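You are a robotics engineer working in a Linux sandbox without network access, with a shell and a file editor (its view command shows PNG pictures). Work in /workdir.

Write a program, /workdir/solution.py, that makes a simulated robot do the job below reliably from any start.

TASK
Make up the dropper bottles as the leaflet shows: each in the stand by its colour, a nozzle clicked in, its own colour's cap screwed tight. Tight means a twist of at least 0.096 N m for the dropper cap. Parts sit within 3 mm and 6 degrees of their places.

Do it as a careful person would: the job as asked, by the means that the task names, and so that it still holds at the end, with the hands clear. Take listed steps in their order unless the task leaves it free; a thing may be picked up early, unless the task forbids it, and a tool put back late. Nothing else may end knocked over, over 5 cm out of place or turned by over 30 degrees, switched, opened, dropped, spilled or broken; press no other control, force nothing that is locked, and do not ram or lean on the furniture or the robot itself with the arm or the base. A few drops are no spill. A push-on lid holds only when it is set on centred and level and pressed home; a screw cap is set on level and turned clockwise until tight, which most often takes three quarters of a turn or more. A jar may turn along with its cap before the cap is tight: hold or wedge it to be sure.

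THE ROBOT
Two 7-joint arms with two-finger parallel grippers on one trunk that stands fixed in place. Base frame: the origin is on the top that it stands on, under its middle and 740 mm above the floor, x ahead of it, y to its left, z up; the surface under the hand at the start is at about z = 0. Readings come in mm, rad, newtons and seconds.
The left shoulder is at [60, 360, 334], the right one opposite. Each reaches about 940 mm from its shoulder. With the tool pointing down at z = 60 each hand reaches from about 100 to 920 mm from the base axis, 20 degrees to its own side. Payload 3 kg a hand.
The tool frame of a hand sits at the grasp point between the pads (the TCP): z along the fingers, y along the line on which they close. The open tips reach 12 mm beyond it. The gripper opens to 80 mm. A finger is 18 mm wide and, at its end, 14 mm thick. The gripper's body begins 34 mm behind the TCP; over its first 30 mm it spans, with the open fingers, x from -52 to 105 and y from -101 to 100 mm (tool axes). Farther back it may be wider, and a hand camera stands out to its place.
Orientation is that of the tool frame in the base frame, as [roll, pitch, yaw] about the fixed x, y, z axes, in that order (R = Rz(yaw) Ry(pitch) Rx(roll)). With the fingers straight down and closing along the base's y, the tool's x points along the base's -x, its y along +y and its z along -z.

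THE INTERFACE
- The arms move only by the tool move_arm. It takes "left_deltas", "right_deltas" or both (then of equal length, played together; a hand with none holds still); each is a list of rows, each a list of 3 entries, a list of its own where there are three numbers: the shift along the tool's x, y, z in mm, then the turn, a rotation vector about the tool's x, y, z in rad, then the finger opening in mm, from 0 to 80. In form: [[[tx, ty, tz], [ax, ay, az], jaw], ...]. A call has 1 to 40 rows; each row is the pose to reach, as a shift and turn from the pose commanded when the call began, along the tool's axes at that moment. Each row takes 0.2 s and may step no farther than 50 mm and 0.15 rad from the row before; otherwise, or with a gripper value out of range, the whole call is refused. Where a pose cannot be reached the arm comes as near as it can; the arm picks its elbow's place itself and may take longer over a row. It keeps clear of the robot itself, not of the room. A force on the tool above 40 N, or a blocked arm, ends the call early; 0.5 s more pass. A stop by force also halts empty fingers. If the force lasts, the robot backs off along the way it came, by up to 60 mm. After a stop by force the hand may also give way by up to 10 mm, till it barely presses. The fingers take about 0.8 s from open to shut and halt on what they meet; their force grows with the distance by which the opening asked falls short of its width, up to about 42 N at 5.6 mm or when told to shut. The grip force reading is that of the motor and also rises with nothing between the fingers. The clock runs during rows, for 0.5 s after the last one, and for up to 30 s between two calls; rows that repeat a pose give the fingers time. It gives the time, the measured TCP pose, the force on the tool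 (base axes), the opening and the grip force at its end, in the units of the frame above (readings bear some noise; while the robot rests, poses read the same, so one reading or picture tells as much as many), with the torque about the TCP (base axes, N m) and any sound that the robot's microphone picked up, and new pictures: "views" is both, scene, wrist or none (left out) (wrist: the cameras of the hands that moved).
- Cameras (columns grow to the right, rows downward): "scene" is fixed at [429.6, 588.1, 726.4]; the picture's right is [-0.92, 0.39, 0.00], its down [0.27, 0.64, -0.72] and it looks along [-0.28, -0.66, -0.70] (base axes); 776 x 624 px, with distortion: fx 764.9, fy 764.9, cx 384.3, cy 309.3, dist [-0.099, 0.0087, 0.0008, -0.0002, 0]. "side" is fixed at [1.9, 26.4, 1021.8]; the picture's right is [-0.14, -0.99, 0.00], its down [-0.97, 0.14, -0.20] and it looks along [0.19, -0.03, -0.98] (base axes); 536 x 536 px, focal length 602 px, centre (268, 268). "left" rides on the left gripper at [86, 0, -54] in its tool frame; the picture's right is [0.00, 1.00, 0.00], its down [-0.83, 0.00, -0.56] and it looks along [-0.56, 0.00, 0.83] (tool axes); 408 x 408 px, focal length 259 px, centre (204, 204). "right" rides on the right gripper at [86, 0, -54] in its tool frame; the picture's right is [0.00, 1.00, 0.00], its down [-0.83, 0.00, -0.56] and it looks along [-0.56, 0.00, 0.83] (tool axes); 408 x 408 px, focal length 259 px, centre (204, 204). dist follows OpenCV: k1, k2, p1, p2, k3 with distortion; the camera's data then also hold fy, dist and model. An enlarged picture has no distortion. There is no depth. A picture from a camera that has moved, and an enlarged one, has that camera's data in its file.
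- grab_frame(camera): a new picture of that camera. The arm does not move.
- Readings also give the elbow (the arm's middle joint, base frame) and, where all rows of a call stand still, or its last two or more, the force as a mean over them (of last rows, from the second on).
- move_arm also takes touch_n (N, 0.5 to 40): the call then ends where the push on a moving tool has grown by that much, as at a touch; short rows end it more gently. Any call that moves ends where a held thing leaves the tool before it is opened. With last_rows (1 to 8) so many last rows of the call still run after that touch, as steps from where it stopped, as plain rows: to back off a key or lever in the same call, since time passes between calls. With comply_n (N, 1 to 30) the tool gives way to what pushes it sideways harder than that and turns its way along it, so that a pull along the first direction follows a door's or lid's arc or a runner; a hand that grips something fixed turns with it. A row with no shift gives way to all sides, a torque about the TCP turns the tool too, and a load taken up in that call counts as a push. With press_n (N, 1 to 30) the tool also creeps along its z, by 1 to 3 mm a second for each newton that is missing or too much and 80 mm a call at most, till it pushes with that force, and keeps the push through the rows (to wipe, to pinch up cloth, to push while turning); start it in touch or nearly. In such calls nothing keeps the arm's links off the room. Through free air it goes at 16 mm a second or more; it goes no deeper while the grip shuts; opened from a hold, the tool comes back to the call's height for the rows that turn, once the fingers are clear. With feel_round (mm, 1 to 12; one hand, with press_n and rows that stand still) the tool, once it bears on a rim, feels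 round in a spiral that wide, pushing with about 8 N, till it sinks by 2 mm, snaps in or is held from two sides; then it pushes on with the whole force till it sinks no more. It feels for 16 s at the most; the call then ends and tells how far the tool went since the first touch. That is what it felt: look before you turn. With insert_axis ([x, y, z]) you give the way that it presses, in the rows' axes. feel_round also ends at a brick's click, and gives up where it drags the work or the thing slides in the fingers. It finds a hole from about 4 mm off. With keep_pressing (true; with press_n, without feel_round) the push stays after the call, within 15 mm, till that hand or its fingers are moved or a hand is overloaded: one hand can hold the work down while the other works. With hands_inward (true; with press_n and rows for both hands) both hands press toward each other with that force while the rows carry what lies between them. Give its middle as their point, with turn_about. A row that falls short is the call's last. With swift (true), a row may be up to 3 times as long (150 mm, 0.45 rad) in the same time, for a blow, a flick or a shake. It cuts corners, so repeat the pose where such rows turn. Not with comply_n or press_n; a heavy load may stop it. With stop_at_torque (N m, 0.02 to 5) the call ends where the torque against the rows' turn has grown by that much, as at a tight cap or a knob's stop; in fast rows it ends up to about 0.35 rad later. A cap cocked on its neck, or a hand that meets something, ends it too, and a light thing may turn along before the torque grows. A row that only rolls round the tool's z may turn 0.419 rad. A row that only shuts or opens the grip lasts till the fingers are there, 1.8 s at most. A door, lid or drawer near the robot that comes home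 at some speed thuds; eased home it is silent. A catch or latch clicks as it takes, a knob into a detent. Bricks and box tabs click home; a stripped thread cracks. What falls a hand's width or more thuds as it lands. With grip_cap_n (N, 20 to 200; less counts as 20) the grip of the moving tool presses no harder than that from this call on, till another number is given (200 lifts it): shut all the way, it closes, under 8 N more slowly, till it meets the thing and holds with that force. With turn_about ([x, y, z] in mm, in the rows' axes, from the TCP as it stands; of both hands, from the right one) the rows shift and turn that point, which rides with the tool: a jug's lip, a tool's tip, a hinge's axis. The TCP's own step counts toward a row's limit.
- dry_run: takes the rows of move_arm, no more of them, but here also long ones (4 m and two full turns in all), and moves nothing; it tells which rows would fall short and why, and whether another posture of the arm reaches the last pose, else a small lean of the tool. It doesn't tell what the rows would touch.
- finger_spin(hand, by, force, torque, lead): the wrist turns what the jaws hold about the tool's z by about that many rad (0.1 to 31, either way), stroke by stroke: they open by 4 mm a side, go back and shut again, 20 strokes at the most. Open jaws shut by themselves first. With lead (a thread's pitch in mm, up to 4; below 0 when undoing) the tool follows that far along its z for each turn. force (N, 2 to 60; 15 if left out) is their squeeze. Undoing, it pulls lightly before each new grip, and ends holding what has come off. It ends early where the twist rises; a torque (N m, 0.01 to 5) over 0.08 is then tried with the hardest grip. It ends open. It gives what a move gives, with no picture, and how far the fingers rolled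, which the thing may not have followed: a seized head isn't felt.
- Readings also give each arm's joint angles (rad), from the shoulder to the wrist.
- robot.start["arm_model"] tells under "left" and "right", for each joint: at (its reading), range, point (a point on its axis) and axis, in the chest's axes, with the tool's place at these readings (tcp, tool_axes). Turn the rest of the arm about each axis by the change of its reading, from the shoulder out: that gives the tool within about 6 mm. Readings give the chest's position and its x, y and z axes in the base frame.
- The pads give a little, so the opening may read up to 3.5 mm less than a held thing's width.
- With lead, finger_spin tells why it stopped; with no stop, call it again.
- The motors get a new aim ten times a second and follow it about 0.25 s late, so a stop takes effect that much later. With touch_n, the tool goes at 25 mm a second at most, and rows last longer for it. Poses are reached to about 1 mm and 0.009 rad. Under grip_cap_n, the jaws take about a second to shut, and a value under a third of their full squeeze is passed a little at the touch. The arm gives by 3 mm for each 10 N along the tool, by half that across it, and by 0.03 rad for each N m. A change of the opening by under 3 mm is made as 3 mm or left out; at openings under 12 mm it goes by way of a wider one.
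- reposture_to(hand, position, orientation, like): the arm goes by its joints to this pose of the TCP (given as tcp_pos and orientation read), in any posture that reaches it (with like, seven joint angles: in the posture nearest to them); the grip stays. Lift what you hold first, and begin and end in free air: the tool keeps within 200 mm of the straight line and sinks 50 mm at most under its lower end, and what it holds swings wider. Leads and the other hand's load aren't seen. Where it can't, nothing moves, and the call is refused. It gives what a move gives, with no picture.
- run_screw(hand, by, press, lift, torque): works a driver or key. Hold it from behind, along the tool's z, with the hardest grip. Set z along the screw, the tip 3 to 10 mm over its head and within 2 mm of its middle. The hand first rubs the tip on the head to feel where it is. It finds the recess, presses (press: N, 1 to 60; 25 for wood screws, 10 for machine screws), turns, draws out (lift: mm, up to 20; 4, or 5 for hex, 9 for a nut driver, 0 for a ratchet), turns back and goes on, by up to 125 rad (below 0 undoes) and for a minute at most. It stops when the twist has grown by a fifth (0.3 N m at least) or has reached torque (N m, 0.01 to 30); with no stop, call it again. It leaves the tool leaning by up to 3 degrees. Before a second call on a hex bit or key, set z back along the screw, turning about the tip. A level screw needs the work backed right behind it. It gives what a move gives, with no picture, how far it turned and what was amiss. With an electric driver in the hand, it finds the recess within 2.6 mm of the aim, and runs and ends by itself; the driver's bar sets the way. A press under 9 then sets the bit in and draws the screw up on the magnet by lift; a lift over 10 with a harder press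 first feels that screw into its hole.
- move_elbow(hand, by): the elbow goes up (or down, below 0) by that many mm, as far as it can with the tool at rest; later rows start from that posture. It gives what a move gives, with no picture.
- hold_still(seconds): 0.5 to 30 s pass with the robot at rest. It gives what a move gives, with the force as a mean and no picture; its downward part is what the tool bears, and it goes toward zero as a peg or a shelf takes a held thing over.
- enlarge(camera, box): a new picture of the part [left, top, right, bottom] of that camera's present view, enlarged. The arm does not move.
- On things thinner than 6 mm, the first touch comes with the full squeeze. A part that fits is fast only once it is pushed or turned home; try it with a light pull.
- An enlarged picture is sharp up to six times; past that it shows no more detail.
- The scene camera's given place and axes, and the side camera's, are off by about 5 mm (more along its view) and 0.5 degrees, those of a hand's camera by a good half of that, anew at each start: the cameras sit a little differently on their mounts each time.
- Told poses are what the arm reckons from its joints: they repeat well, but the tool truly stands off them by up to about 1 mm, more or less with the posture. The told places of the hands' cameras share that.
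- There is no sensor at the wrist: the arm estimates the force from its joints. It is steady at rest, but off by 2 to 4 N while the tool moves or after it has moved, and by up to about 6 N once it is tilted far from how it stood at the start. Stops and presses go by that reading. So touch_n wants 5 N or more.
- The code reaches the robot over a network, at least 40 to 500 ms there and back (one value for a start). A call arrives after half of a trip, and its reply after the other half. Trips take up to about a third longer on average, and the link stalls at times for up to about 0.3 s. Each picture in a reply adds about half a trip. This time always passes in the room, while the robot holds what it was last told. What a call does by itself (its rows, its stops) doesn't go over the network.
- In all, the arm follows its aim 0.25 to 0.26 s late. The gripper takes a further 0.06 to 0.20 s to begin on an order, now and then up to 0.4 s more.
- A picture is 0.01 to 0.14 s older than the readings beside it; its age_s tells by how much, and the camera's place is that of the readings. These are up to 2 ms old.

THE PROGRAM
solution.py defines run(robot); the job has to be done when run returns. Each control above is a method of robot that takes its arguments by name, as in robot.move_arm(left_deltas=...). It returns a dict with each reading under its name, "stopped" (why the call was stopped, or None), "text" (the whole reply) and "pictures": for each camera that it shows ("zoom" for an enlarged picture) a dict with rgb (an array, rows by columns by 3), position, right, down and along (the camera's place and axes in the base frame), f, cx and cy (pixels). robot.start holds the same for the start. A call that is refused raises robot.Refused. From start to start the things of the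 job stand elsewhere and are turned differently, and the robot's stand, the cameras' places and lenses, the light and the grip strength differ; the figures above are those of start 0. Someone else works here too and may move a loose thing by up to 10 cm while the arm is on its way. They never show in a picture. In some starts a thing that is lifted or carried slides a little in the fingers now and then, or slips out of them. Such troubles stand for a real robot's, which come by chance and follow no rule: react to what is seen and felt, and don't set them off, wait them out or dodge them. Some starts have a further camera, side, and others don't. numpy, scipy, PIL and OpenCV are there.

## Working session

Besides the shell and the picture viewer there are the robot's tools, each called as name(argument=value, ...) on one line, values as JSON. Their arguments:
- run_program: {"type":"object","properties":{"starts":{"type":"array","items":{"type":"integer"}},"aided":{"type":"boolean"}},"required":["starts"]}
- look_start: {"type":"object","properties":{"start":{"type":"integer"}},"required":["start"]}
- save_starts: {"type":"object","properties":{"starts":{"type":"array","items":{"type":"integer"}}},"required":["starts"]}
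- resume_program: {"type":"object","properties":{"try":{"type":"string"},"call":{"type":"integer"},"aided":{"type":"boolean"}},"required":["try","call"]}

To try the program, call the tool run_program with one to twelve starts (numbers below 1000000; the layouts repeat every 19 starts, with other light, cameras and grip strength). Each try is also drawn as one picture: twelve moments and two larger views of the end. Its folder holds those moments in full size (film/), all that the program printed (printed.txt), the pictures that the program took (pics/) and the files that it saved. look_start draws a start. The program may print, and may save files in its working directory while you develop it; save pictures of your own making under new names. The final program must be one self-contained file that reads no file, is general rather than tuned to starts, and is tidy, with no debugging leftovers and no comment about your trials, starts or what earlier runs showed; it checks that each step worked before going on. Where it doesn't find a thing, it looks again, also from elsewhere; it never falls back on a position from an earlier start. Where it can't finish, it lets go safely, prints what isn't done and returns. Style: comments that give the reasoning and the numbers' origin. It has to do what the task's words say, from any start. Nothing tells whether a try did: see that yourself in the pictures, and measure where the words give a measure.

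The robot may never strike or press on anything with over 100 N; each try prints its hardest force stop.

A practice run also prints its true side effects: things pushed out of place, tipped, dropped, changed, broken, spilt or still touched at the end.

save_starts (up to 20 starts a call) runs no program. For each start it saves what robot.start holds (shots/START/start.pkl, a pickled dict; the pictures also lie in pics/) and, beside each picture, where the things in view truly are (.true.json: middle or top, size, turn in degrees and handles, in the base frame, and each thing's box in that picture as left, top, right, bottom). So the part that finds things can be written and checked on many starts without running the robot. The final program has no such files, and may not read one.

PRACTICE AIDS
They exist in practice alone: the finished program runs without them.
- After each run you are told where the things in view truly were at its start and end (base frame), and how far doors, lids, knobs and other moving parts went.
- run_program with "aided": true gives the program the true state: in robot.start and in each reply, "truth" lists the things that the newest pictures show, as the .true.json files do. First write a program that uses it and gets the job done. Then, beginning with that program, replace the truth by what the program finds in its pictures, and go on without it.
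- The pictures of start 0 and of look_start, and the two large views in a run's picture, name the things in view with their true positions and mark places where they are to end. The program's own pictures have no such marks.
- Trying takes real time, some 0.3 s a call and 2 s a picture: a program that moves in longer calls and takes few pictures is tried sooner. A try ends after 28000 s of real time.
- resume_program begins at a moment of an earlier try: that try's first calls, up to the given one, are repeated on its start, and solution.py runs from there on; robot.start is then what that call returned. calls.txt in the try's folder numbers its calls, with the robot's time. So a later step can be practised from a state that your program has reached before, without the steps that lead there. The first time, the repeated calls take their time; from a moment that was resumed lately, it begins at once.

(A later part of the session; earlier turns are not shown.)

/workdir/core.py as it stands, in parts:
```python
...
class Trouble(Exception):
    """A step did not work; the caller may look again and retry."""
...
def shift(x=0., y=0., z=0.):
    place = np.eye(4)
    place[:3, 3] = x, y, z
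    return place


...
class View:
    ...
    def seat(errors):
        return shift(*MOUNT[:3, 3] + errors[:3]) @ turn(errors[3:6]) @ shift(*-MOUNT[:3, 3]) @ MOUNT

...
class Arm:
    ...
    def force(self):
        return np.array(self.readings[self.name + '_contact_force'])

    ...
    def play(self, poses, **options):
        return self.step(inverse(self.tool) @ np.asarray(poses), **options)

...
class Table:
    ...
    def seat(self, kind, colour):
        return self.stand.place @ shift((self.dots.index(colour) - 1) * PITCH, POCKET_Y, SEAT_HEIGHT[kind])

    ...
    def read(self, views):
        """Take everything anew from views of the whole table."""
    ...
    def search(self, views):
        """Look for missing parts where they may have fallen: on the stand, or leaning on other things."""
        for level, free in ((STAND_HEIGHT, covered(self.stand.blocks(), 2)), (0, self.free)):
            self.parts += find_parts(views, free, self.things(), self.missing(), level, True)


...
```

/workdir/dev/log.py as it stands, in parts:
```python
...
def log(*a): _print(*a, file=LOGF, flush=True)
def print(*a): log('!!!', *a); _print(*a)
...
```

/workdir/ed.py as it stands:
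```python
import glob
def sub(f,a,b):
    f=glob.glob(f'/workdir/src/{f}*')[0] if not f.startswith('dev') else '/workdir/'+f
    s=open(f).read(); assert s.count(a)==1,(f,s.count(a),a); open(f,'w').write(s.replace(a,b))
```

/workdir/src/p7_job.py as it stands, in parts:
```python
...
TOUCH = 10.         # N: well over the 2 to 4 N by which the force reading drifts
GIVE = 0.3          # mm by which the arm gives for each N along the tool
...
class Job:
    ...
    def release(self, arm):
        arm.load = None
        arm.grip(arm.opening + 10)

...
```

```bash
cd /workdir && cat > /tmp/press_stats.py <<'E'
import glob,re,sys
for f in sorted(glob.glob('runs/0[34]*_start*/log.txt')):
    L=open(f).read().split('\n')
    for i,l in enumerate(L):
        if l.startswith('PRESS'):
            rows=[];res=None
            for m in L[i+1:i+40]:
                if m.strip().startswith('->') or m.strip().startswith('!!') or not 'move_arm' in m:
                    res=m.strip();break
                p=re.search(r'p=\[(.*?)\] F=\[(.*?)\]',m)
                z=float(p.group(1).split(',')[2]);F=float(p.group(2).split(',')[2])
                rows.append((z,F,'snap' in m))
            k=[j for j,r in enumerate(rows) if r[2]]
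            t=[r for r in rows if r[1]>6]
            if k:
                j=k[0];print(f[5:16],'first6N %.1f'%(t[0][0] if t else 0),'pre %.1f/%.0f'%rows[j-1][:2],'snap %.1f/%.0f'%rows[j][:2],'end %.1f'%rows[-1][0],res)
            else: print(f[5:16],'first6N %.1f'%(t[0][0] if t else 0),'NOSNAP',' '.join('%.1f/%.0f'%r[:2] for r in rows[-5:]),res)
E
python /tmp/press_stats.py | tail -120
```

```text
032_start1/ first6N 102.9 pre 100.0/21 snap 97.3/19 end 96.7 -> True
032_start1/ first6N 102.2 pre 99.3/26 snap 96.1/24 end 96.2 -> True
032_start1/ first6N 102.4 NOSNAP 102.1/11 101.6/16 100.7/19 99.6/23 98.9/24 604.2 l hold_still  {'seconds': 0.5} p=[386.4, 82.2, 96.2] F=[-1.9, 3.7, 17.7] Mz=0.19 w=10.8  ['heard: snap']
032_start2/ first6N 102.9 pre 99.9/20 snap 96.7/18 end 96.1 -> True
032_start2/ first6N 102.5 NOSNAP 102.5/10 101.6/15 101.0/16 100.3/20 99.1/22 588.8 l hold_still  {'seconds': 0.5} p=[377.9, 38.1, 97.4] F=[-1.2, 3.0, 18.9] Mz=0.17 w=11.1  ['heard: snap']
032_start2/ first6N 101.9 pre 99.3/17 snap 96.9/18 end 96.8 -> True
032_start6/ first6N 101.7 pre 98.0/15 snap 96.1/16 end 95.9 -> True
032_start6/ first6N 102.6 pre 99.2/18 snap 96.9/16 end 95.8 -> True
032_start6/ first6N 103.3 pre 99.8/23 snap 97.2/22 end 96.7 -> True
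032_start9/ first6N 102.4 pre 98.3/17 snap 96.8/17 end 96.6 -> True
032_start9/ first6N 102.5 pre 99.5/21 snap 97.3/20 end 96.6 -> True
032_start9/ first6N 103.1 pre 100.1/20 snap 97.5/20 end 97.3 -> True
037_start12 first6N 102.7 pre 97.2/20 snap 95.7/23 end 95.8 -> True
037_start12 first6N 102.1 pre 99.6/19 snap 96.7/16 end 95.8 -> True
037_start12 first6N 102.1 pre 99.3/18 snap 96.1/16 end 96.0 -> True
037_start13 first6N 0.0 NOSNAP 107.4/0 516.5 l hold_still  {'seconds': 0.5} p=[410.3, -4.7, 107.6] F=[-1.6, 0.0, 0.5] Mz=0.21 w=10.9  ['stops so far: 2, the hardest at 40 N']
037_start13 first6N 0.0 NOSNAP 113.6/1 645.9 r hold_still  {'seconds': 0.5} p=[346.9, -0.1, 113.6] F=[0.6, -0.9, 0.8] Mz=0.15 w=10.6  ['stops so far: 2, the hardest at 40 N']
037_start13 first6N 0.0 NOSNAP 107.8/-1 766.7 l hold_still  {'seconds': 0.5} p=[283.4, 6.9, 108.0] F=[-0.5, 0.6, -0.8] Mz=0.12 w=10.9  ['stops so far: 2, the hardest at 40 N']
037_start14 first6N 103.6 NOSNAP 103.3/13 102.8/14 101.5/18 100.8/22 100.0/22 680.7 l hold_still  {'seconds': 0.5} p=[268.5, -35.5, 97.9] F=[-0.7, 3.5, 18.1] Mz=0.14 w=11.1  ['heard: snap']
037_start14 first6N 104.0 pre 101.3/19 snap 98.5/18 end 97.2 -> True
037_start14 first6N 105.6 NOSNAP 103.0/21 102.8/24 102.6/31 102.5/36 102.9/10 -> False
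037_start14 first6N 106.9 NOSNAP 105.2/21 105.0/27 104.8/32 104.6/36 104.8/9 -> False
037_start14 first6N 95.9 NOSNAP 95.9/12 95.4/18 95.2/24 95.1/30 95.9/12 -> True
037_start17 first6N 104.0 NOSNAP 103.5/13 102.6/14 101.6/17 100.9/20 100.0/22 437.6 r hold_still  {'seconds': 0.5} p=[311.4, 90.1, 98.0] F=[-2.7, -2.3, 18.0] Mz=0.16 w=10.9  ['heard: snap']
037_start17 first6N 103.3 NOSNAP 102.5/12 101.5/14 100.8/16 100.3/19 98.3/19 561.7 r hold_still  {'seconds': 0.5} p=[250.0, 72.5, 97.5] F=[-0.6, -3.3, 17.9] Mz=0.02 w=10.9  ['heard: snap']
037_start17 first6N 103.5 pre 99.9/19 snap 97.6/18 end 96.6 -> True
038_start23 first6N 103.5 NOSNAP 102.7/14 101.9/15 100.9/19 100.6/21 99.4/23 580.6 r hold_still  {'seconds': 0.5} p=[248.2, 89.6, 97.3] F=[-0.4, -1.0, 18.7] Mz=0.03 w=10.9  ['heard: snap']
038_start23 first6N 102.0 pre 98.2/15 snap 96.9/14 end 96.8 -> True
038_start23 first6N 102.6 pre 100.5/18 snap 98.1/15 end 96.6 -> True
038_start24 first6N 102.7 NOSNAP 101.9/13 101.2/16 100.3/18 99.2/20 97.4/20 653.9 r hold_still  {'seconds': 0.5} p=[343.8, 159.1, 96.7] F=[-2.7, -3.0, 18.3] Mz=0.04 w=10.9  ['heard: snap']
038_start24 first6N 102.2 pre 99.2/20 snap 97.2/18 end 95.9 -> True
038_start24 first6N 102.6 pre 98.6/17 snap 96.8/18 end 96.1 -> True
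038_start27 first6N 102.6 pre 98.3/18 snap 96.4/19 end 96.2 -> True
038_start27 first6N 104.1 NOSNAP 103.2/15 102.9/20 102.7/22 102.8/29 102.8/11 -> False
038_start27 first6N 102.2 NOSNAP 102.2/9 101.8/12 101.0/16 100.5/19 99.2/21 807.1 r hold_still  {'seconds': 0.5} p=[320.8, 82.3, 97.5] F=[-2.8, -4.1, 17.8] Mz=0.05 w=11.2  ['heard: snap']
038_start27 first6N 102.1 NOSNAP 102.1/8 101.4/10 100.8/14 100.3/17 97.8/17 896.4 l hold_still  {'seconds': 0.5} p=[291.9, 24.2, 97.7] F=[-1.7, -0.2, 17.2] Mz=0.06 w=11.2  ['heard: snap']
038_start29 first6N 0.0 NOSNAP 109.4/1 425.0 r hold_still  {'seconds': 0.5} p=[384.4, 83.2, 109.3] F=[0.2, -1.3, 1.0] Mz=0.05 w=10.9  ['stops so far: 1, the hardest at 40 N']
038_start29 first6N 0.0 NOSNAP 108.0/-1 573.4 l hold_still  {'seconds': 0.5} p=[365.9, 23.6, 108.0] F=[-0.6, -1.1, -0.5] Mz=0.33 w=10.9  ['stops so far: 1, the hardest at 40 N']
038_start29 first6N 0.0 NOSNAP 97.5/5 684.1 r hold_still  {'seconds': 0.5} p=[367.4, 22.2, 97.5] F=[0.2, -1.6, 5.1] Mz=0.07 w=11.2  ['stops so far: 1, the hardest at 40 N']
038_start29 first6N 0.0 NOSNAP 108.6/1 805.6 r hold_still  {'seconds': 0.5} p=[349.2, -39.9, 108.3] F=[0.9, -0.4, 1.1] Mz=0.22 w=10.9  ['stops so far: 1, the hardest at 40 N']
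039_start22 first6N 103.1 pre 99.8/21 snap 97.2/16 end 96.4 -> True
039_start22 first6N 103.2 pre 100.4/21 snap 97.7/20 end 96.9 -> True
039_start22 first6N 104.6 NOSNAP 103.7/13 102.7/13 100.9/16 100.4/18 99.2/20 1209.2 l hold_still  {'seconds': 0.5} p=[321.0, -59.8, 97.3] F=[-4.3, 4.6, 16.1] Mz=0.14 w=10.9  ['heard: snap']
039_start23 first6N 102.8 NOSNAP 102.5/11 101.5/13 100.8/16 99.7/15 98.9/20 548.7 r hold_still  {'seconds': 0.5} p=[247.4, 89.9, 97.0] F=[-0.2, -2.1, 16.1] Mz=-0.01 w=10.9  ['heard: snap']
039_start23 first6N 102.7 pre 100.3/15 snap 97.8/16 end 96.7 -> True
039_start23 first6N 101.8 pre 100.0/19 snap 96.5/16 end 96.6 -> True
039_start26 first6N 103.0 pre 100.3/17 snap 97.6/16 end 96.8 -> True
039_start26 first6N 104.3 pre 102.1/16 snap 99.2/14 end 98.9 -> True
039_start26 first6N 102.8 pre 99.2/21 snap 96.6/18 end 96.1 -> True
039_start34 first6N 102.5 NOSNAP 102.0/12 101.2/16 100.5/17 100.3/20 98.5/20 719.4 r hold_still  {'seconds': 0.5} p=[326.5, 214.3, 97.0] F=[-2.8, -3.0, 17.2] Mz=0.08 w=10.9  ['heard: snap']
039_start34 first6N 102.9 pre 100.0/22 snap 97.1/18 end 96.8 -> True
039_start34 first6N 102.8 pre 100.4/20 snap 97.0/19 end 97.0 -> True
039_start37 first6N 102.2 pre 99.8/17 snap 97.3/16 end 96.1 -> True
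039_start37 first6N 102.2 pre 98.4/20 snap 96.7/21 end 96.0 -> True
039_start37 first6N 102.7 NOSNAP 102.2/10 101.1/13 100.4/17 99.9/20 99.1/25 706.8 r hold_still  {'seconds': 0.5} p=[329.9, -65.2, 96.9] F=[0.3, -2.4, 18.0] Mz=-0.07 w=11.0  ['heard: snap']
041_start38 first6N 103.1 pre 99.8/19 snap 97.8/19 end 96.8 -> True
041_start38 first6N 102.8 NOSNAP 102.0/11 101.3/12 100.8/16 100.2/20 98.0/19 570.3 r hold_still  {'seconds': 0.5} p=[165.2, 23.1, 96.8] F=[-0.4, -3.9, 15.8] Mz=0.18 w=10.9  ['heard: snap']
041_start38 first6N 102.3 pre 100.2/16 snap 97.2/14 end 96.2 -> True
041_start43 first6N 104.1 pre 98.7/25 snap 97.7/28 end 97.6 -> True
041_start43 first6N 103.6 pre 100.3/20 snap 97.3/14 end 96.6 -> True
041_start43 first6N 102.6 pre 98.5/21 snap 97.1/23 end 96.8 -> True
041_start49 first6N 103.0 NOSNAP 102.9/8 101.9/14 100.8/18 100.0/22 98.4/20 383.4 l hold_still  {'seconds': 0.5} p=[194.0, -21.7, 97.9] F=[-2.0, 4.1, 19.2] Mz=-0.06 w=10.8  ['heard: snap']
041_start49 first6N 100.8 pre 100.1/12 snap 97.6/10 end 96.6 -> True
041_start49 first6N 103.9 NOSNAP 102.8/12 101.9/17 101.2/20 100.5/22 99.2/24 681.8 l hold_still  {'seconds': 0.5} p=[317.8, 11.7, 96.8] F=[-5.2, 3.1, 19.2] Mz=-0.08 w=10.8  ['heard: snap']
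041_start52 first6N 0.0 NOSNAP 107.8/1 634.4 r hold_still  {'seconds': 0.5} p=[216.5, 3.2, 107.9] F=[0.2, 0.0, 1.1] Mz=0.12 w=10.9  ['stops so far: 1, the hardest at 40 N']
041_start52 first6N 0.0 NOSNAP 107.6/1 760.3 l hold_still  {'seconds': 0.5} p=[267.5, -33.9, 107.8] F=[-1.2, 0.1, 0.6] Mz=-0.02 w=10.9  ['stops so far: 1, the hardest at 40 N']
041_start52 first6N 0.0 NOSNAP 108.4/0 896.0 r hold_still  {'seconds': 0.5} p=[318.5, -75.2, 108.4] F=[-0.3, 0.5, -0.1] Mz=0.16 w=10.9  ['stops so far: 1, the hardest at 40 N']
041_start54 first6N 103.7 NOSNAP 102.5/11 101.6/13 101.0/15 100.5/17 98.9/17 678.9 r hold_still  {'seconds': 0.5} p=[233.3, 146.6, 97.9] F=[1.9, -3.4, 15.6] Mz=0.1 w=11.0  ['heard: snap']
041_start54 first6N 103.0 pre 100.2/13 snap 97.8/15 end 96.6 -> True
041_start54 first6N 103.1 pre 99.7/24 snap 96.8/23 end 97.2 -> True
041_start55 first6N 102.7 NOSNAP 102.4/10 101.2/12 100.7/14 99.5/18 98.6/19 552.0 r hold_still  {'seconds': 0.5} p=[310.2, 90.6, 96.9] F=[-1.2, -6.3, 15.7] Mz=-0.09 w=11.0  ['heard: snap']
041_start55 first6N 103.2 NOSNAP 103.5/12 103.4/16 103.3/22 103.3/27 103.1/8 -> False
041_start55 first6N 103.3 NOSNAP 103.3/11 103.3/15 103.2/21 103.2/25 103.2/8 -> False
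041_start55 first6N 103.0 NOSNAP 103.0/12 103.0/16 102.9/21 102.9/26 103.2/6 -> False
041_start55 first6N 102.6 pre 99.6/17 snap 97.1/18 end 96.3 -> True
041_start55 first6N 102.7 NOSNAP 102.2/10 101.7/14 100.7/16 100.3/21 99.1/23 920.5 r hold_still  {'seconds': 0.5} p=[187.1, 57.1, 96.8] F=[-1.9, -4.1, 17.8] Mz=-0.06 w=11.0  ['heard: snap']
042_start39 first6N 102.3 pre 99.5/17 snap 97.5/15 end 96.2 -> True
042_start39 first6N 101.2 pre 97.2/13 snap 95.6/13 end 95.8 -> True
042_start39 first6N 102.4 pre 99.8/19 snap 97.6/16 end 96.4 -> True
042_start40 first6N 101.9 pre 100.2/16 snap 97.6/14 end 96.5 -> True
042_start40 first6N 102.6 pre 99.7/24 snap 97.4/22 end 96.5 -> True
042_start40 first6N 102.6 NOSNAP 102.2/13 101.7/14 100.9/18 100.5/20 99.2/23 835.8 l hold_still  {'seconds': 0.5} p=[347.1, -20.4, 96.9] F=[-1.7, 3.2, 17.2] Mz=0.38 w=11.0  ['heard: snap']
042_start44 first6N 102.7 pre 99.9/24 snap 97.3/21 end 96.8 -> True
042_start44 first6N 103.3 NOSNAP 102.5/13 101.5/17 100.9/20 100.4/23 98.6/23 625.5 l hold_still  {'seconds': 0.5} p=[262.7, 1.4, 96.7] F=[1.9, 1.2, 18.9] Mz=0.0 w=11.0  ['heard: snap']
042_start44 first6N 103.1 pre 99.0/17 snap 97.5/23 end 97.7 -> True
042_start46 first6N 102.5 pre 99.5/26 snap 96.4/24 end 96.2 -> True
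042_start46 first6N 102.4 pre 98.3/15 snap 96.5/16 end 96.3 -> True
042_start46 first6N 102.8 pre 99.9/20 snap 97.1/17 end 96.9 -> True
042_start47 first6N 104.7 NOSNAP 102.9/16 102.4/19 102.1/24 101.8/28 101.6/9 -> False
042_start47 first6N 102.0 NOSNAP 101.6/13 101.6/15 101.5/19 100.9/24 101.0/6 -> False
042_start47 first6N 101.1 pre 100.5/23 snap 98.4/26 end 98.1 -> True
042_start47 first6N 103.3 pre 99.0/15 snap 97.9/20 end 97.6 -> True
042_start47 first6N 104.1 NOSNAP 103.7/12 102.7/15 102.0/18 101.5/22 100.5/23 757.7 r hold_still  {'seconds': 0.5} p=[338.7, -37.1, 98.3] F=[-3.9, -2.3, 17.9] Mz=0.09 w=10.9  ['heard: snap']
042_start50 first6N 102.9 NOSNAP 102.4/12 101.8/14 100.9/16 100.2/19 99.2/21 555.2 r hold_still  {'seconds': 0.5} p=[322.6, 137.9, 97.2] F=[-1.1, -2.5, 16.9] Mz=0.2 w=10.8  ['heard: snap']
042_start50 first6N 103.3 pre 99.4/17 snap 97.6/18 end 97.6 -> True
042_start50 first6N 103.1 pre 100.0/19 snap 98.0/17 end 97.2 -> True
```

```bash
cd /workdir && diff -rq src src_bak_042; cat > /tmp/e1.py <<'E'
from ed import sub
sub('p7', '''        It snaps in from 3 mm over its seat. On the neck's rim it stays over 5 mm, where the lead-in takes 20 N at most.
        """
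        idle, arm.sounds = arm.force[2], \'\'
''', '''        It snaps in from 3 mm over its seat. On the neck's rim it stays a plug's length high, 7 mm, and does not sink
        as the push grows; in the lead-in it has begun to sink by 23 N. The arm tells height to 2 mm.
        """
        idle, arm.sounds, touched = arm.force[2], '', -np.inf
''')
sub('p7', '''            home = 'snap' in arm.sounds or height < 1
            if stopped or push > (20 if home else 23 if height > 5 else 45):
                break
        arm.play([shift(z=GIVE * max(push, 0)) @ arm.tool])
        if not home and 2.5 < height <= 5:      # the arm tells height to 2 mm
            self.release(arm)
            raise Trouble('the nozzle does not click in')
        return home or height <= 5
''', '''            touched = max(touched, height) if push > TOUCH else touched
            home = 'snap' in arm.sounds or height < 1
            entered = home or height < np.clip(touched - 1.5, 5, 6.5)
            if stopped or push > (20 if home else 45 if entered else 23):
                break
        arm.play([shift(z=GIVE * max(push, 0)) @ arm.tool])
        if entered and not home and height > 2.5:
            self.release(arm)
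            raise Trouble('the nozzle does not click in')
        return entered
''')
E
PYTHONPATH=.:$PYTHONPATH python /tmp/e1.py && cat src/p3*.py
```

```text
# ---------------------------------------------------------------- pictures and outline fitting

class View:
    """A picture with the pose of its camera (x right, y down, z along the view)."""

    def __init__(self, picture, camera, covers=(), table=(0, 0)):
        """covers: convex pieces in front of all else. table: the table's green and warm in this camera."""
        self.rgb, self.focal, self.camera, self.table = picture['rgb'], picture['f'], camera, table
        self.centre = np.array([picture['cx'], picture['cy']]) - 0.5    # pixel k spans k to k + 1
        self.size = np.array(self.rgb.shape[1::-1])
        self.eye = camera[:3, 3]
        # Differences of logarithms keep a surface's colour the same in light and shade.
        red, green, blue = cv2.split(np.log(cv2.GaussianBlur(self.rgb.astype(np.float32), (0, 0), 0.8) + 8))
        # Light, green and warm. White differs from the table by only 0.1 in green, so that is raised above shadows.
        self.channels = cv2.merge([(red + green + blue) / 3, 5 * (green - (red + blue) / 2), red - blue])
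        self.covers = [self.hull(cover)[1] for cover in covers]
        self.maps = {}

    def depth(self, points):
        return (points - self.eye) @ self.camera[:3, 2]

    def project(self, points):
        local = (points - self.eye) @ self.camera[:3, :3]
        return self.centre + self.focal * local[..., :2] / np.maximum(local[..., 2:], 1)

    def scale(self, point):
        """Pixels a mm at that point."""
        return self.focal / max(self.depth(point), 1)

    def ray(self, pixels):
        flat = (np.asarray(pixels, float) - self.centre) / self.focal
        return np.concatenate([flat, np.ones_like(flat[..., :1])], -1) @ self.camera[:3, :3].T

    def on_level(self, pixels, height):
        ray = self.ray(pixels)
        return self.eye + ray * (height - self.eye[2]) / np.minimum(ray[..., 2:], -1e-3)

    def hull(self, points):
        pixels = self.project(points)
        order = cv2.convexHull(pixels.astype(np.float32), returnPoints=False).ravel()
        return order, pixels[order]

    def shows(self, pixels, margin=2):
        """Which pixels lie in the picture and are not behind a finger."""
        seen = ((pixels > margin) & (pixels < self.size - 1 - margin)).all(-1)
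        for cover in self.covers:
            seen &= outside(cover, pixels) > margin
        return seen

    def hidden(self, points, blocks):
        """Which points have a block between them and the camera."""
        steps = np.geomspace(1.5, 150, 30)
        toward = self.eye - points
        rays = points[:, None] + steps[:, None] * (toward / np.linalg.norm(toward, axis=1)[:, None])[:, None]
        middle = rays.mean(0)
        width = np.linalg.norm(rays[:, 0] - middle[0], axis=1).max()
        hidden = np.zeros(len(points), bool)
        for block in blocks:
            near = block.distance(middle) < width
            if near.any():
                hidden |= (block.distance(rays[:, near]) < -0.3).any(1)
        return hidden

    def likeness(self, colour):
        """From 0 to 1, how much each pixel looks like that colour; 'any' is all but the table's."""
        if colour not in self.maps:
            light, green, warm = cv2.split(self.channels)
            light, green, warm = light - np.median(light), (green - self.table[0]) / 5, warm - self.table[1]
            # Sun and shade change the table's green by 0.02 and its warm by 0.2; each ramp begins there or beyond.
            if colour == 'red':
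                found = ramp(-green, 0.2, 0.4) * ramp(warm, 0.5, 0.9)
            elif colour == 'yellow':
                found = ramp(green, 0.05, 0.2) * ramp(warm, 0.7, 1.2)
            elif colour == 'blue':
                found = ramp(-warm, 0.5, 0.9)
            elif colour == 'wood':
                found = ramp(warm, 0.35, 0.6) * ramp(-np.abs(green + 0.05), -0.25, -0.15)
            elif colour == 'bright':    # white has the hue of the grey stand, but is brighter by 0.3
                found = self.likeness('white') * ramp(light, -0.4, 0.5)
            elif colour == 'white':
                found = (ramp(-green, 0.015, 0.07) * ramp(-np.abs(warm), -0.65, -0.45) * ramp(green, -0.35, -0.25)
                         * ramp(light, -1.2, -0.8))
            else:
                found = np.maximum(ramp(-green, 0.015, 0.07), ramp(np.abs(warm), 0.35, 0.6))
            self.maps[colour] = cv2.convertScaleAbs(found, alpha=255)      # as bytes, to spare memory
        return self.maps[colour] * np.float32(1 / 255)


def ramp(values, low, high):
    return np.clip((values - low) / (high - low), 0, 1).astype(np.float32)


def sample(image, pixels):
    pixels = np.asarray(pixels, np.float32)
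    if pixels.ndim == 2:
        return sample(image, pixels[None])[0]
    return cv2.remap(image, pixels[..., 0], pixels[..., 1], cv2.INTER_LINEAR, borderMode=cv2.BORDER_REPLICATE)


def sides(hull):
    edges = np.roll(hull, -1, 0) - hull
    lengths = np.linalg.norm(edges, axis=1) + 1e-9
    return edges, lengths, np.c_[edges[:, 1], -edges[:, 0]] / lengths[:, None]


def outside(hull, pixels):
    """How far pixels lie outside a convex polygon (below 0: inside)."""
    _, lengths, normals = sides(hull)
    real = lengths > 1e-3
    return (pixels @ normals[real].T - (hull * normals).sum(1)[real]).max(-1)


def outline(view, shape, place, blocks=()):
    """Points of the shape's visible outline: in its own frame, as pixels, and the outward normals."""
    spacing = max(1.5, shape.radius * view.scale(carry(place, shape.middle)) / 25)
    pieces = shape.pieces + shape.marks
    hulls = [view.hull(carry(place, piece)) for piece in pieces]
    found = []
    for k, (order, hull) in enumerate(hulls):
        edges, lengths, normals = sides(hull)
        ends = np.cumsum(lengths)
        along = np.arange(spacing / 2, ends[-1], spacing)
        side = np.searchsorted(ends, along)
        share = (1 - (ends[side] - along) / lengths[side])[:, None]
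        points = pieces[k][order[side]] * (1 - share) + pieces[k][np.roll(order, -1)[side]] * share
        pixels = hull[side] + edges[side] * share
        seen = view.shows(pixels)
        for m, (_, other) in enumerate(hulls):
            if m != k and k < len(shape.pieces):
                seen &= outside(other, pixels) > 0.5
        found.append(np.c_[points, pixels, normals[side]][seen])
    found = np.vstack(found)
    if len(found):
        found = found[~view.hidden(carry(place, found[:, :3]), blocks)]
    return found[:, :3], found[:, 3:5], found[:, 5:]


def find_edges(image, pixels, normals, reach):
    """Offset along each normal to the strongest edge within reach, and that edge's slope.

    In a picture of one channel only edges from dark to bright count.
    """
    steps = np.arange(-reach - 1, reach + 1.01, 0.5)
    profile = sample(image, pixels[:, None] + normals[:, None] * steps[:, None])
    slope = profile[:, 2:] - profile[:, :-2]
    if slope.ndim == 3:
        slope = np.linalg.norm(slope, axis=2)
    steps = steps[1:-1]
    best = np.argmax((slope * (1 - 0.4 * (steps / reach) ** 2))[:, 1:-1], 1) + 1
    before, peak, after = (slope[np.arange(len(best)), best + k] for k in (-1, 0, 1))
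    vertex = np.clip(0.5 * (before - after) / np.minimum(before - 2 * peak + after, -1e-9), -1, 1)
    return steps[best] + 0.5 * vertex, peak


FLAT = (30, 30, 0, 0, 0, 1)     # spreads for a thing that rests on a level: x, y and its turn about z
FREE = (30, 30, 30, 1, 1, 1)
EDGE = 0.05                     # the least slope a pixel of a true edge; grain stays below it


def fit(views, shape, place, spread=FLAT, reach=3., blocks=(), axes=np.eye(3)):
    """Move a shape until its outline lies on the edges in all views.

    spread tells how far it may be off in shift and turn along axes; reach is the first search range in mm.
    What the blocks hide is left out. Gives the pose and the share of the outline that has an edge under it.
    """
    basis = np.kron(np.eye(2), axes) * np.array(spread, float)
    moved = np.zeros(6)
    for share in (1, 0.6, 0.35, 0.2, 0.12):
        matches = []
        for view in views:
            points, pixels, normals = outline(view, shape, place, blocks)
            if len(points):
                scale = view.scale(carry(place, shape.middle))
                span = max(reach * share * scale, 2)
                offsets, slopes = find_edges(view.channels, pixels, normals, span)
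                matches.append((view, points, pixels + offsets[:, None] * normals, normals,
                                np.minimum(slopes / (2 * EDGE), 1), scale, span))
        for _ in range(3):
            pivot = carry(place, shape.middle)
            normal, pull = np.eye(6), -moved
            for view, points, edges, normals, trust, scale, span in matches:
                points = carry(place, points)
                pixels = view.project(points)
                misses = ((edges - pixels) * normals).sum(1)
                slant = ((pixels - view.centre) * normals).sum(1) / view.focal
                pushes = np.c_[normals, -slant] @ view.camera[:3, :3].T * (view.focal / view.depth(points))[:, None]
                rows = np.c_[pushes, np.cross(points - pivot, pushes)] @ basis
                # Cauchy weights drop stray edges. Neighbours err alike, so a point counts as good to 0.4 mm only.
                weights = trust / (1 + (misses / (0.3 * span)) ** 2) / (1 + (0.4 * scale) ** 2)
                normal = normal + rows.T @ (rows * weights[:, None])
                pull = pull + rows.T @ (weights * misses)
            step = np.linalg.solve(normal, pull)
            moved = moved + step
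            step = basis @ step
            place = shift(*pivot + step[:3]) @ turn(step[3:]) @ shift(*-pivot) @ place
    return place, support(views, shape, place, blocks)


def support(views, shape, place, blocks=()):
    """The share of the outline that has an edge within a third of a mm (a pixel at least)."""
    hits = [np.zeros(0)]
    for view in views:
        _, pixels, normals = outline(view, shape, place, blocks)
        if len(pixels):
            near = max(view.scale(carry(place, shape.middle)) / 3, 1)
            offsets, slopes = find_edges(view.channels, pixels, normals, 2.5 * near)
            hits.append((np.abs(offsets) < near) & (slopes > EDGE))
    hits = np.concatenate(hits)
    return hits.sum() / max(len(hits), 30)


def sweep(view, likeness, shape, places, radius):
    """Slide each pose's silhouette over a likeness map, up to radius mm; the best matches come first.

    The score is the correlation of the map with the silhouette against a band round it.
    """
    middle = carry(places[0], shape.middle)
    grain = shape.radius / 22                     # mm a cell: fine enough to show a flange or a corner
    zoom = 1 / (grain * view.scale(middle))
    half, span = 36, int(radius / grain) + 1
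    spot = view.project(middle)
    if zoom < 0.7:
        likeness = cv2.GaussianBlur(likeness, (0, 0), 0.4 / zoom)
    grid = np.stack(np.meshgrid(*[np.arange(-half - span, half + span + 1)] * 2), -1)
    patch = sample(likeness, spot + grid / zoom) * view.shows(spot + grid / zoom, 0).astype(np.float32)
    matches = []
    for place in places:
        centre = carry(place, shape.middle)
        inner = np.zeros((2 * half + 1,) * 2, np.uint8)
        for piece in shape.pieces + shape.marks:
            cells = (view.hull(carry(place, piece))[1] - view.project(centre)) * zoom + half
            cv2.fillConvexPoly(inner, np.round(cells * 16).astype(np.int32), 1, shift=4)
        both = cv2.dilate(inner, cv2.getStructuringElement(cv2.MORPH_ELLIPSE, (9, 9))).astype(np.float32)
        share, window = inner.sum() / both.sum(), both / both.sum()
        mean, square, cross = (cv2.matchTemplate(image, kernel.astype(np.float32), cv2.TM_CCORR) for image, kernel in
                               ((patch, window), (patch ** 2, window), (patch, (inner - share) * window)))
        scores = cross / np.sqrt(share * (1 - share) * (np.maximum(square - mean ** 2, 0) + 0.01))
        _, best, _, cell = cv2.minMaxLoc(scores)
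        there = view.on_level(spot + (np.array(cell) - span) / zoom, centre[2])
        matches.append((best, shift(*there - centre) @ place))
    return sorted(matches, key=first, reverse=True)


# ---------------------------------------------------------------- the hand's camera

# Where the camera is meant to sit in the tool frame; its true seat is some mm off, most along its view.
MOUNT = aimed((86.3, 0, -54.1), (-0.5622, 0, 0.8270), Y)


def finger_lines(opening):
    """Edges of both fingers as points in the tool frame, each with the direction from dark to bright."""
    lines = []
    for side in (-1, 1):
        for start, end, toward in (((8.87, 9.36, -4.5), (8.87, 9.36, 7.5), Y),    # black pad to white finger
                                   ((7.5, 7.96, -5.79), (-3, 7.96, -5.79), Y),    # the same behind the pad
                                   ((7.4, 3, 10.87), (7.4, 7, 10.97), Z),         # the pad's tip
                                   ((8.52, 2, -5.11), (8.52, 7.5, -5.11), Z)):    # the pad's heel
            mirror = np.array([1, side, 1])
            lines.append(((np.linspace(start, end, 12) + (0, opening / 2, 0)) * mirror, toward * mirror))
    return lines


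def calibrate(shots):
    """The camera's true seat, from enlarged pictures of the fingers: (picture, opening) pairs."""
    greys = [cv2.GaussianBlur(np.sqrt(picture['rgb'].astype(np.float32).mean(2)), (0, 0), 0.8) for picture, _ in shots]
    views = [View(picture, MOUNT) for picture, _ in shots]

    def lines_in(view, opening, margin):
        for k, (points, toward) in enumerate(finger_lines(opening)):
            pixels = view.project(points)
            if view.shows(pixels, margin).all():
                normal = unit((pixels[-1] - pixels[0])[::-1] * (1, -1))
                yield k, points, pixels, normal * np.sign(normal @ (view.project(points[0] + toward) - pixels[0]))

    # Coarse: of all seats on a grid, the one that has most contrast across the lines.
    seats = corners(*[np.arange(-9, 9.1, 0.75)] * 3) * (1, 1, 2) @ MOUNT[:3, :3].T
    contrast = np.zeros(len(seats))
    for view, grey, (_, opening) in zip(views, greys, shots):
        soft = cv2.GaussianBlur(grey, (0, 0), 4)
        for _, points, _, normal in lines_in(view, opening, -20):
            pixels = view.project(points[::3] - seats[:, None])
            contrast += np.minimum(sample(soft, pixels + 5 * normal) - sample(soft, pixels - 5 * normal), 4).sum(1)

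    def seat(errors):
        return shift(*MOUNT[:3, 3] + errors[:3]) @ turn(errors[3:6]) @ shift(*-MOUNT[:3, 3]) @ MOUNT

    def openings(errors):
        for view, (_, opening) in zip(views, shots):
            view.camera = seat(errors)
            view.eye = view.camera[:3, 3]
        return [opening + errors[6 + (opening > 40)] for _, opening in shots]

    # Fine: shift, turn and the error of the two openings, each held by how far it is likely to be off.
    errors = np.r_[seats[contrast.argmax()], np.zeros(5)]
    likely = np.array([4, 3, 4, 0.004, 0.004, 0.004, 0.15, 0.15])
    for reach in (14, 7, 4):
        edges = []
        for n, (view, grey, opening) in enumerate(zip(views, greys, openings(errors))):
            for k, _, pixels, normal in lines_in(view, opening, 4):
                offsets, _ = find_edges(grey, pixels, np.tile(normal, (len(pixels), 1)), reach)
                edges.append((n, k, pixels @ normal + offsets, normal))

        def misses(errors):
            lines = [finger_lines(opening) for opening in openings(errors)]
            return np.concatenate([(views[n].project(lines[n][k][0]) @ normal - found) * 1000 / views[n].focal
                                   for n, k, found, normal in edges] + [errors / likely])    # in tenths of a mm

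        result = least_squares(misses, errors, loss='soft_l1', x_scale=likely, max_nfev=20)
        errors = result.x
    if np.median(np.abs(result.fun)) > 1:
        raise Trouble('the fingers do not show clearly enough to calibrate the camera')
    return seat(errors)
```

```bash
cd /workdir && cat src/p4*.py
```

```text
# ---------------------------------------------------------------- the arms

TIP = 12.                 # the fingertips reach this far beyond the TCP
FINGER_HALF = 9.          # half a finger's width
PALM = -34.               # where the gripper's body begins


def finger_points(openings):
    """For each opening, the fingers' surface in the tool frame: 14 mm thick at the tip, about 26 mm at the root."""
    finger = np.vstack([corners(np.linspace(-FINGER_HALF, FINGER_HALF, 4),
                                np.linspace(0, np.interp(z, (PALM, -6, TIP), (26, 15.5, 14)), 3), [z])
                        for z in (TIP, 7, 1, -6, -14, -24)])
    finger = finger + np.reshape(openings, (-1, 1, 1)) / 2 * Y
    return np.concatenate([finger, finger * (1, -1, 1)], 1)


# The rest of the hand, by its least and greatest corners in the tool frame; together they have the told spans.
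HAND_BOXES = np.array([((-32, -101, -100), (32, 101, PALM)),    # body
                       ((-52, -45, -72), (-32, 45, -39)),       # the block on its back
                       ((50, -22, -88), (106, 22, -44))])       # camera
HAND_POINTS = np.vstack([corners(*[np.linspace(low[k], high[k], int((high[k] - low[k]) / 16) + 2) for k in (0, 1)],
                                 (low[2], high[2])) for low, high in HAND_BOXES])
WRIST_BALLS = np.array([(0, 0, -135, 60), (0, 0, -175, 62), (0, 0, -225, 60)], float)    # x, y, z, radius
FOREARM_BALLS = ((0., 85), (0.25, 80), (0.5, 70), (0.75, 70), (1., 85))    # share of the way to the elbow, radius
BASES = [post(shift(60, y), 80, 0, 330) for y in (-360, 360)]              # the columns under the shoulders


class Chain:
    """An arm's kinematics, for many postures at once."""

    def __init__(self, model, chest):
        self.zero = np.array(model['at'])
        self.low, self.high = np.array(model['range']).T
        self.points = carry(chest, model['point'])
        self.axes = np.array([unit(chest[:3, :3] @ axis) for axis in model['axis']])
        self.tool = chest @ aimed(model['tcp'], model['tool_axes'][2], model['tool_axes'][0])
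        self.sense = np.sign(self.axes[6] @ self.tool[:3, 2])       # the two arms' last joints turn opposite ways

    def roll_left(self, joints):
        """How far the last joint lets the tool roll back, and on (clockwise, seen along the fingers)."""
        return (joints[..., 6] - self.low[6], self.high[6] - joints[..., 6])[::int(self.sense)]

    def forward(self, joints):
        """Tool poses, and a point and the direction of each joint's axis."""
        place = np.tile(np.eye(4), (len(joints), 1, 1))
        points, axes = [], []
        for point, axis, angles in zip(self.points, self.axes, (joints - self.zero).T):
            points.append(place[:, :3, :3] @ point + place[:, :3, 3])
            axes.append(place[:, :3, :3] @ axis)
            cross = np.cross(np.eye(3), axis)
            place[:, :3, :3] @= (np.eye(3) + np.sin(angles)[:, None, None] * cross
                                 + (1 - np.cos(angles))[:, None, None] * (cross @ cross))
            place[:, :3, 3] = points[-1] - place[:, :3, :3] @ point
        return place @ self.tool, np.stack(points, 1), np.stack(axes, 1)

    def solve(self, goals, seeds=None):
        """Postures for the goals by damped least squares, and which of them truly get there.

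        Without seeds the search starts elbow up and facing the goal, and the last joint is wrapped into its range.
        """
        goals = np.asarray(goals)
        if seeds is None:
            wrist = goals[:, :2, 3] - 200 * goals[:, :2, 2] - self.points[0, :2]
            joints = np.tile([0, 0, 0, 2.2, 0, 1., 0], (len(goals), 1))
            joints[:, 0] = np.arctan2(wrist[:, 1], wrist[:, 0]) * np.sign(self.axes[0, 2])
        else:
            joints = np.broadcast_to(seeds, (len(goals), 7)).copy()
        low, high = self.low + 0.06, self.high - 0.06
        middle = (low + high) / 2
        for count in range(36 if seeds is None else 16):
            tools, points, axes = self.forward(joints)
            errors = np.c_[(goals[:, :3, 3] - tools[:, :3, 3]) / 300,
                           rotation_of(goals[:, :3, :3] @ tools[:, :3, :3].transpose(0, 2, 1))]
            slopes = np.concatenate([np.cross(axes, tools[:, None, :3, 3] - points) / 300, axes], 2)
            loose = seeds is None and count < 12
            # The spare freedom keeps the elbow up and the joints off their stops.
            drift = 0.3 * (np.clip(joints, low + 0.3, high - 0.3) - joints)
            drift[:, 2] -= 0.15 * joints[:, 2]
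            drift[:, 6] *= not loose
            wanted = errors - np.einsum('nji,nj->ni', slopes, drift)
            gram = slopes.transpose(0, 2, 1) @ slopes + 1e-4 * np.eye(6)
            step = drift + (slopes @ np.linalg.solve(gram, wanted[..., None]))[..., 0]
            joints = joints + step / np.maximum(np.abs(step).max(1, keepdims=True) / 0.5, 1)
            if loose:
                joints[:, 6] = (joints[:, 6] - middle[6] + np.pi) % (2 * np.pi) + middle[6] - np.pi
            joints[:, :7 - loose] = np.clip(joints, low, high)[:, :7 - loose]
        return joints, np.linalg.norm(errors, axis=1) < 0.006

    def balls(self, joints):
        """Centres and radii of the balls that wrap wrist and forearm."""
        tools, points, _ = self.forward(joints)
        wrist = WRIST_BALLS[:, :3] @ tools[:, :3, :3].transpose(0, 2, 1) + tools[:, None, :3, 3]
        shares, radii = np.array(FOREARM_BALLS).T
        forearm = points[:, 5, None] + shares[:, None] * (points[:, 3] - points[:, 5])[:, None]
        return np.concatenate([wrist, forearm], 1), np.r_[WRIST_BALLS[:, 3], radii]


def clearance(points, blocks, radii=0., enough=40.):
    """For each set of points, the least distance to the blocks (enough at most)."""
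    room = np.full(len(points), enough)
    middles = (points.min(1) + points.max(1)) / 2
    extents = np.linalg.norm(points.max(1) - middles, axis=1) + np.max(radii)
    for block in blocks:
        near = block.distance(middles) < extents + room
        if near.any():
            room[near] = np.minimum(room[near], (block.distance(points[near]) - radii).min(1))
    return room


def placed(tools, points):
    tools = np.asarray(tools)
    return points @ tools[:, :3, :3].transpose(0, 2, 1) + tools[:, None, :3, 3]


def finger_blocks(tool, opening):
    """Each finger as its end, and its thicker root."""
    return [Block(tool @ shift(0, side * (opening / 2 + half), z), (FINGER_HALF, half, length))
            for side in (-1, 1) for half, z, length in ((7.5, 3, 9), (13, -20, 14))]


def hand_blocks(tool, opening):
    return finger_blocks(tool, opening) + [Block(tool @ shift(*(low + high) / 2), (high - low) / 2)
                                           for low, high in HAND_BOXES] + [post(tool, 50, -270, -100)]


def pointing_down(x, y, z, tilt):
    """A tool pose with the fingers closing along y and tilted toward the robot, so that the camera looks down."""
    return shift(x, y, z) @ turn(Y * (np.pi + tilt))


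class Arm:
    """One arm with its gripper and camera. Both arms share the dict of the latest readings."""

    def __init__(self, robot, name, readings):
        self.robot, self.name, self.readings = robot, name, readings
        self.side = 1 if name == 'left' else -1
        axes = readings['chest axes']
        self.chain = Chain(readings['arm_model'][name], aimed(readings['chest position'], axes[2], axes[0]))
        self.base = BASES[self.side > 0]
        self.home = self.chain.solve([pointing_down(320, self.side * 400, 610, 0.3)])[0][0]     # the other passes under
        self.mount, self.table = MOUNT, None    # the camera's seat, and the table's colour in its pictures
        self.jaw = 80.                          # the opening asked
        self.load = None                        # the part that it holds, and the tool's pose in that part's frame
        self.exit = None                        # while it is among things: the pose to which it can go straight back
        self.trail = []                         # the legs that it has gone since it left home
        self.still = False
        self.sounds = ''

    @property
    def tool(self):
        place = shift(*self.readings[self.name + '_tcp_pos'])
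        place[:3, :3] = Rotation.from_euler('xyz', self.readings[self.name + '_orientation']).as_matrix()
        return place

    @property
    def joints(self):
        return np.array(self.readings[self.name + '_joint angles'])

    @property
    def opening(self):
        return self.readings[self.name + '_grip_width']

    @property
    def force(self):
        return np.array(self.readings[self.name + '_contact_force'])

    @property
    def held(self):
        part, hold = self.load
        return part.at(self.tool @ inverse(hold))

    def blocks(self, joints):
        """The whole arm in that posture, for the other arm to miss."""
        tools, points, axes = self.chain.forward(joints[None])
        shoulder, elbow, wrist = points[0, [1, 3, 5]]
        links = [post(aimed(start, end - start), 70, -60, np.linalg.norm(end - start) + 60)
                 for start, end in ((shoulder, elbow), (elbow, wrist))]
        return [self.base, post(aimed(shoulder, axes[0, 1]), 62, -130, 130)] + links + hand_blocks(tools[0], self.opening)

    def call(self, control, **arguments):
        width = self.opening
        try:
            reply = getattr(self.robot, control)(**arguments)
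        except self.robot.Refused as refusal:
            raise Changed(f'the {self.name} arm refuses: {refusal}') from None
        self.readings.update(reply)
        self.still = control == 'hold_still'
        self.sounds += ''.join(line for line in reply['text'].split('\n') if line.startswith('heard'))
        if self.load and (self.opening < 3 or 'left the tool' in (reply['stopped'] or '')):
            # A part falls faster than the fingers close. They catch it again only if it has landed, so it is let go.
            part, self.load = self.load[0], None
            self.grip(width + 10)
            self.exit = self.tool @ shift(z=-50)
            raise Trouble(f'the {part} slipped out of the {self.name} hand')
        return reply

    def rest(self):
        if not self.still:
            self.call('hold_still', seconds=0.5)

    def step(self, steps, **options):
        """One row for each step from the pose last commanded, which under a force is not the pose reached."""
        rows = [[step[:3, 3].tolist(), rotation_of(step).tolist(), float(self.jaw)] for step in steps]
        return self.call('move_arm', **{self.name + '_deltas': rows}, **options)

    def play(self, poses, **options):
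        return self.step(inverse(self.tool) @ np.asarray(poses), **options)

    def line(self, goal, stride):
        """Poses from here to the goal, stride mm a row and turns in proportion (a row may be 50 mm, 0.15 rad)."""
        distance, angle = apart(self.tool, goal)
        count = int(max(distance / stride, angle / min(0.13, stride / 150))) + 1
        return [between(self.tool, goal, (k + 1) / count) for k in range(count)]

    def follow(self, poses, **options):
        """Go through the poses. Trouble if the arm is stopped or falls short."""
        for start in range(0, len(poses), 20):
            reply = self.play(poses[start:start + 20], **options)
            if reply['stopped']:
                raise Stopped(f'the {self.name} arm was stopped: {reply["stopped"]}')
        distance, angle = apart(self.tool, poses[-1])
        if distance > 12 or angle > 0.08:
            raise Changed(f'the {self.name} arm fell short by {distance:.0f} mm and {angle:.2f} rad')

    def move(self, goal, stride=30., **options):
        self.follow(self.line(goal, stride), **options)

    def settle(self, goal, **options):
        """Go to the goal and take out what the joints' friction leaves, by halves since they move in jerks."""
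        self.move(goal, 20, **options)
        for _ in range(4):
            self.rest()
            distance, angle = apart(self.tool, goal)
            if distance < 0.55 and angle < 0.008:
                return
            self.move(between(self.tool, goal, 0.5 if distance < 2 else 1))
        distance, angle = apart(self.tool, goal)
        if distance > 1.5 or angle > 0.03:
            raise Trouble(f'the {self.name} arm cannot get to its place')

    def roll(self, angle):
        """Roll about the tool's z, for which a row may turn 0.419 rad."""
        count = int(abs(angle) / 0.35) + 1
        if self.step([turn(Z * angle * (k + 1) / count) for k in range(count)])['stopped']:
            raise Stopped(f'the {self.name} hand was stopped as it rolled')

    def withdraw(self):
        if self.exit is not None:
            goal, self.exit = self.exit, None
            self.move(goal, 15)

    def grip(self, opening, force=200):
        self.jaw = opening
        self.step([shift()], grip_cap_n=force)
        self.rest()

    def repose(self, joints):
        """Go by the joints to the last of these postures; in halves, if the robot will not do it in one.

        Near the other arm it may refuse even a short way. Then rows do it, in which it moves its elbow aside.
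        """
        tools = self.chain.forward(joints)[0]
        try:
            reply = self.call('reposture_to', hand=self.name, like=joints[-1].tolist(),
                              position=tools[-1, :3, 3].tolist(),
                              orientation=Rotation.from_matrix(tools[-1, :3, :3]).as_euler('xyz').tolist())
        except Changed:
            if len(joints) < 12:
                self.follow(self.line(tools[0], 30) + list(tools[1:]))
            else:
                for half in np.array_split(joints, 2):
                    self.repose(half)
            return
        if reply['stopped']:
            raise Stopped(f'the {self.name} arm was stopped: {reply["stopped"]}')

    def fingers(self):
        """The two fingers as convex pieces in the base frame, a little enlarged."""
        inner = self.opening / 2
        pieces = [np.r_[corners((-9.3, 9.3), (inner - 1, inner + 14.5), (-6, 10.5)),
                        corners((-7, 7), (inner - 1, inner + 14), [11.7])],
                  np.r_[corners((-9.3, 9.3), (inner + 7, inner + 15.5), [-5]),
                        corners((-11, 11), (inner + 1, inner + 27), [PALM])]]
        return [carry(self.tool, piece * (1, side, 1)) for piece in pieces for side in (-1, 1)]

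    def picture(self, point=None, radius=None):
        """The whole picture or an enlarged one round that point (68 px of it at least: six times)."""
        self.rest()
        if point is None:
            return self.robot.grab_frame(camera=self.name)['pictures'][self.name]
        whole = self.readings['whole'][self.name]
        local = carry(inverse(self.tool @ self.mount), point)
        size, scale = np.array(whole['rgb'].shape[1::-1]), whole['f'] / max(local[2], 1)
        half = int(np.clip(radius * scale, 34, size.min() // 2))
        u, v = np.clip(np.round([whole['cx'], whole['cy']] + local[:2] * scale), half, size - half).astype(int).tolist()
        return self.robot.enlarge(camera=self.name, box=[u - half, v - half, u + half, v + half])['pictures']['zoom']

    def look(self, point=None, radius=None):
        picture = self.picture(point, radius)
        return View(picture, self.tool @ self.mount, self.fingers(), self.table)

    def panorama(self):
        """The whole picture three times enlarged, from nine parts that are matched to it in exposure."""
        whole = self.picture()
        height, width = (size // 3 for size in whole['rgb'].shape[:2])
        tiles = []
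        for v, u in itertools.product((0, height, 2 * height), (0, width, 2 * width)):
            tile = self.robot.enlarge(camera=self.name, box=[u, v, u + width, v + height])['pictures']['zoom']
            wanted, got = (cv2.resize(image, (12, 12), interpolation=cv2.INTER_AREA) + 1.
                           for image in (whole['rgb'][v:v + height, u:u + width], tile['rgb']))
            gain = np.median(wanted / got, (0, 1))
            tiles.append(dict(tile, rgb=np.clip(tile['rgb'] * gain + 0.5, 0, 255).astype(np.uint8)))
        rgb = np.vstack([np.hstack([tile['rgb'] for tile in tiles[k:k + 3]]) for k in (0, 3, 6)])
        view = View(dict(tiles[0], rgb=rgb), self.tool @ self.mount, self.fingers(), self.table)
        if self.table is None:      # most of the strip in front of the robot is bare table
            pixels = view.project(corners(np.arange(150, 400, 10), np.arange(-450, 451, 10), [0]))
            view.table = self.table = np.median(sample(view.channels, pixels[view.shows(pixels)]), 0)[1:]
        return view

    def calibrate(self):
        """Find the camera's seat from the fingers, nearly shut and wide open."""
        shots = []
        for opening, spots, radius in ((16, [0], 26), (80, [-47, 47], 15)):
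            self.grip(opening)
            shots += [(self.picture(carry(self.tool, (8, y, 2)), radius), self.opening) for y in spots]
        self.mount = calibrate(shots)
```

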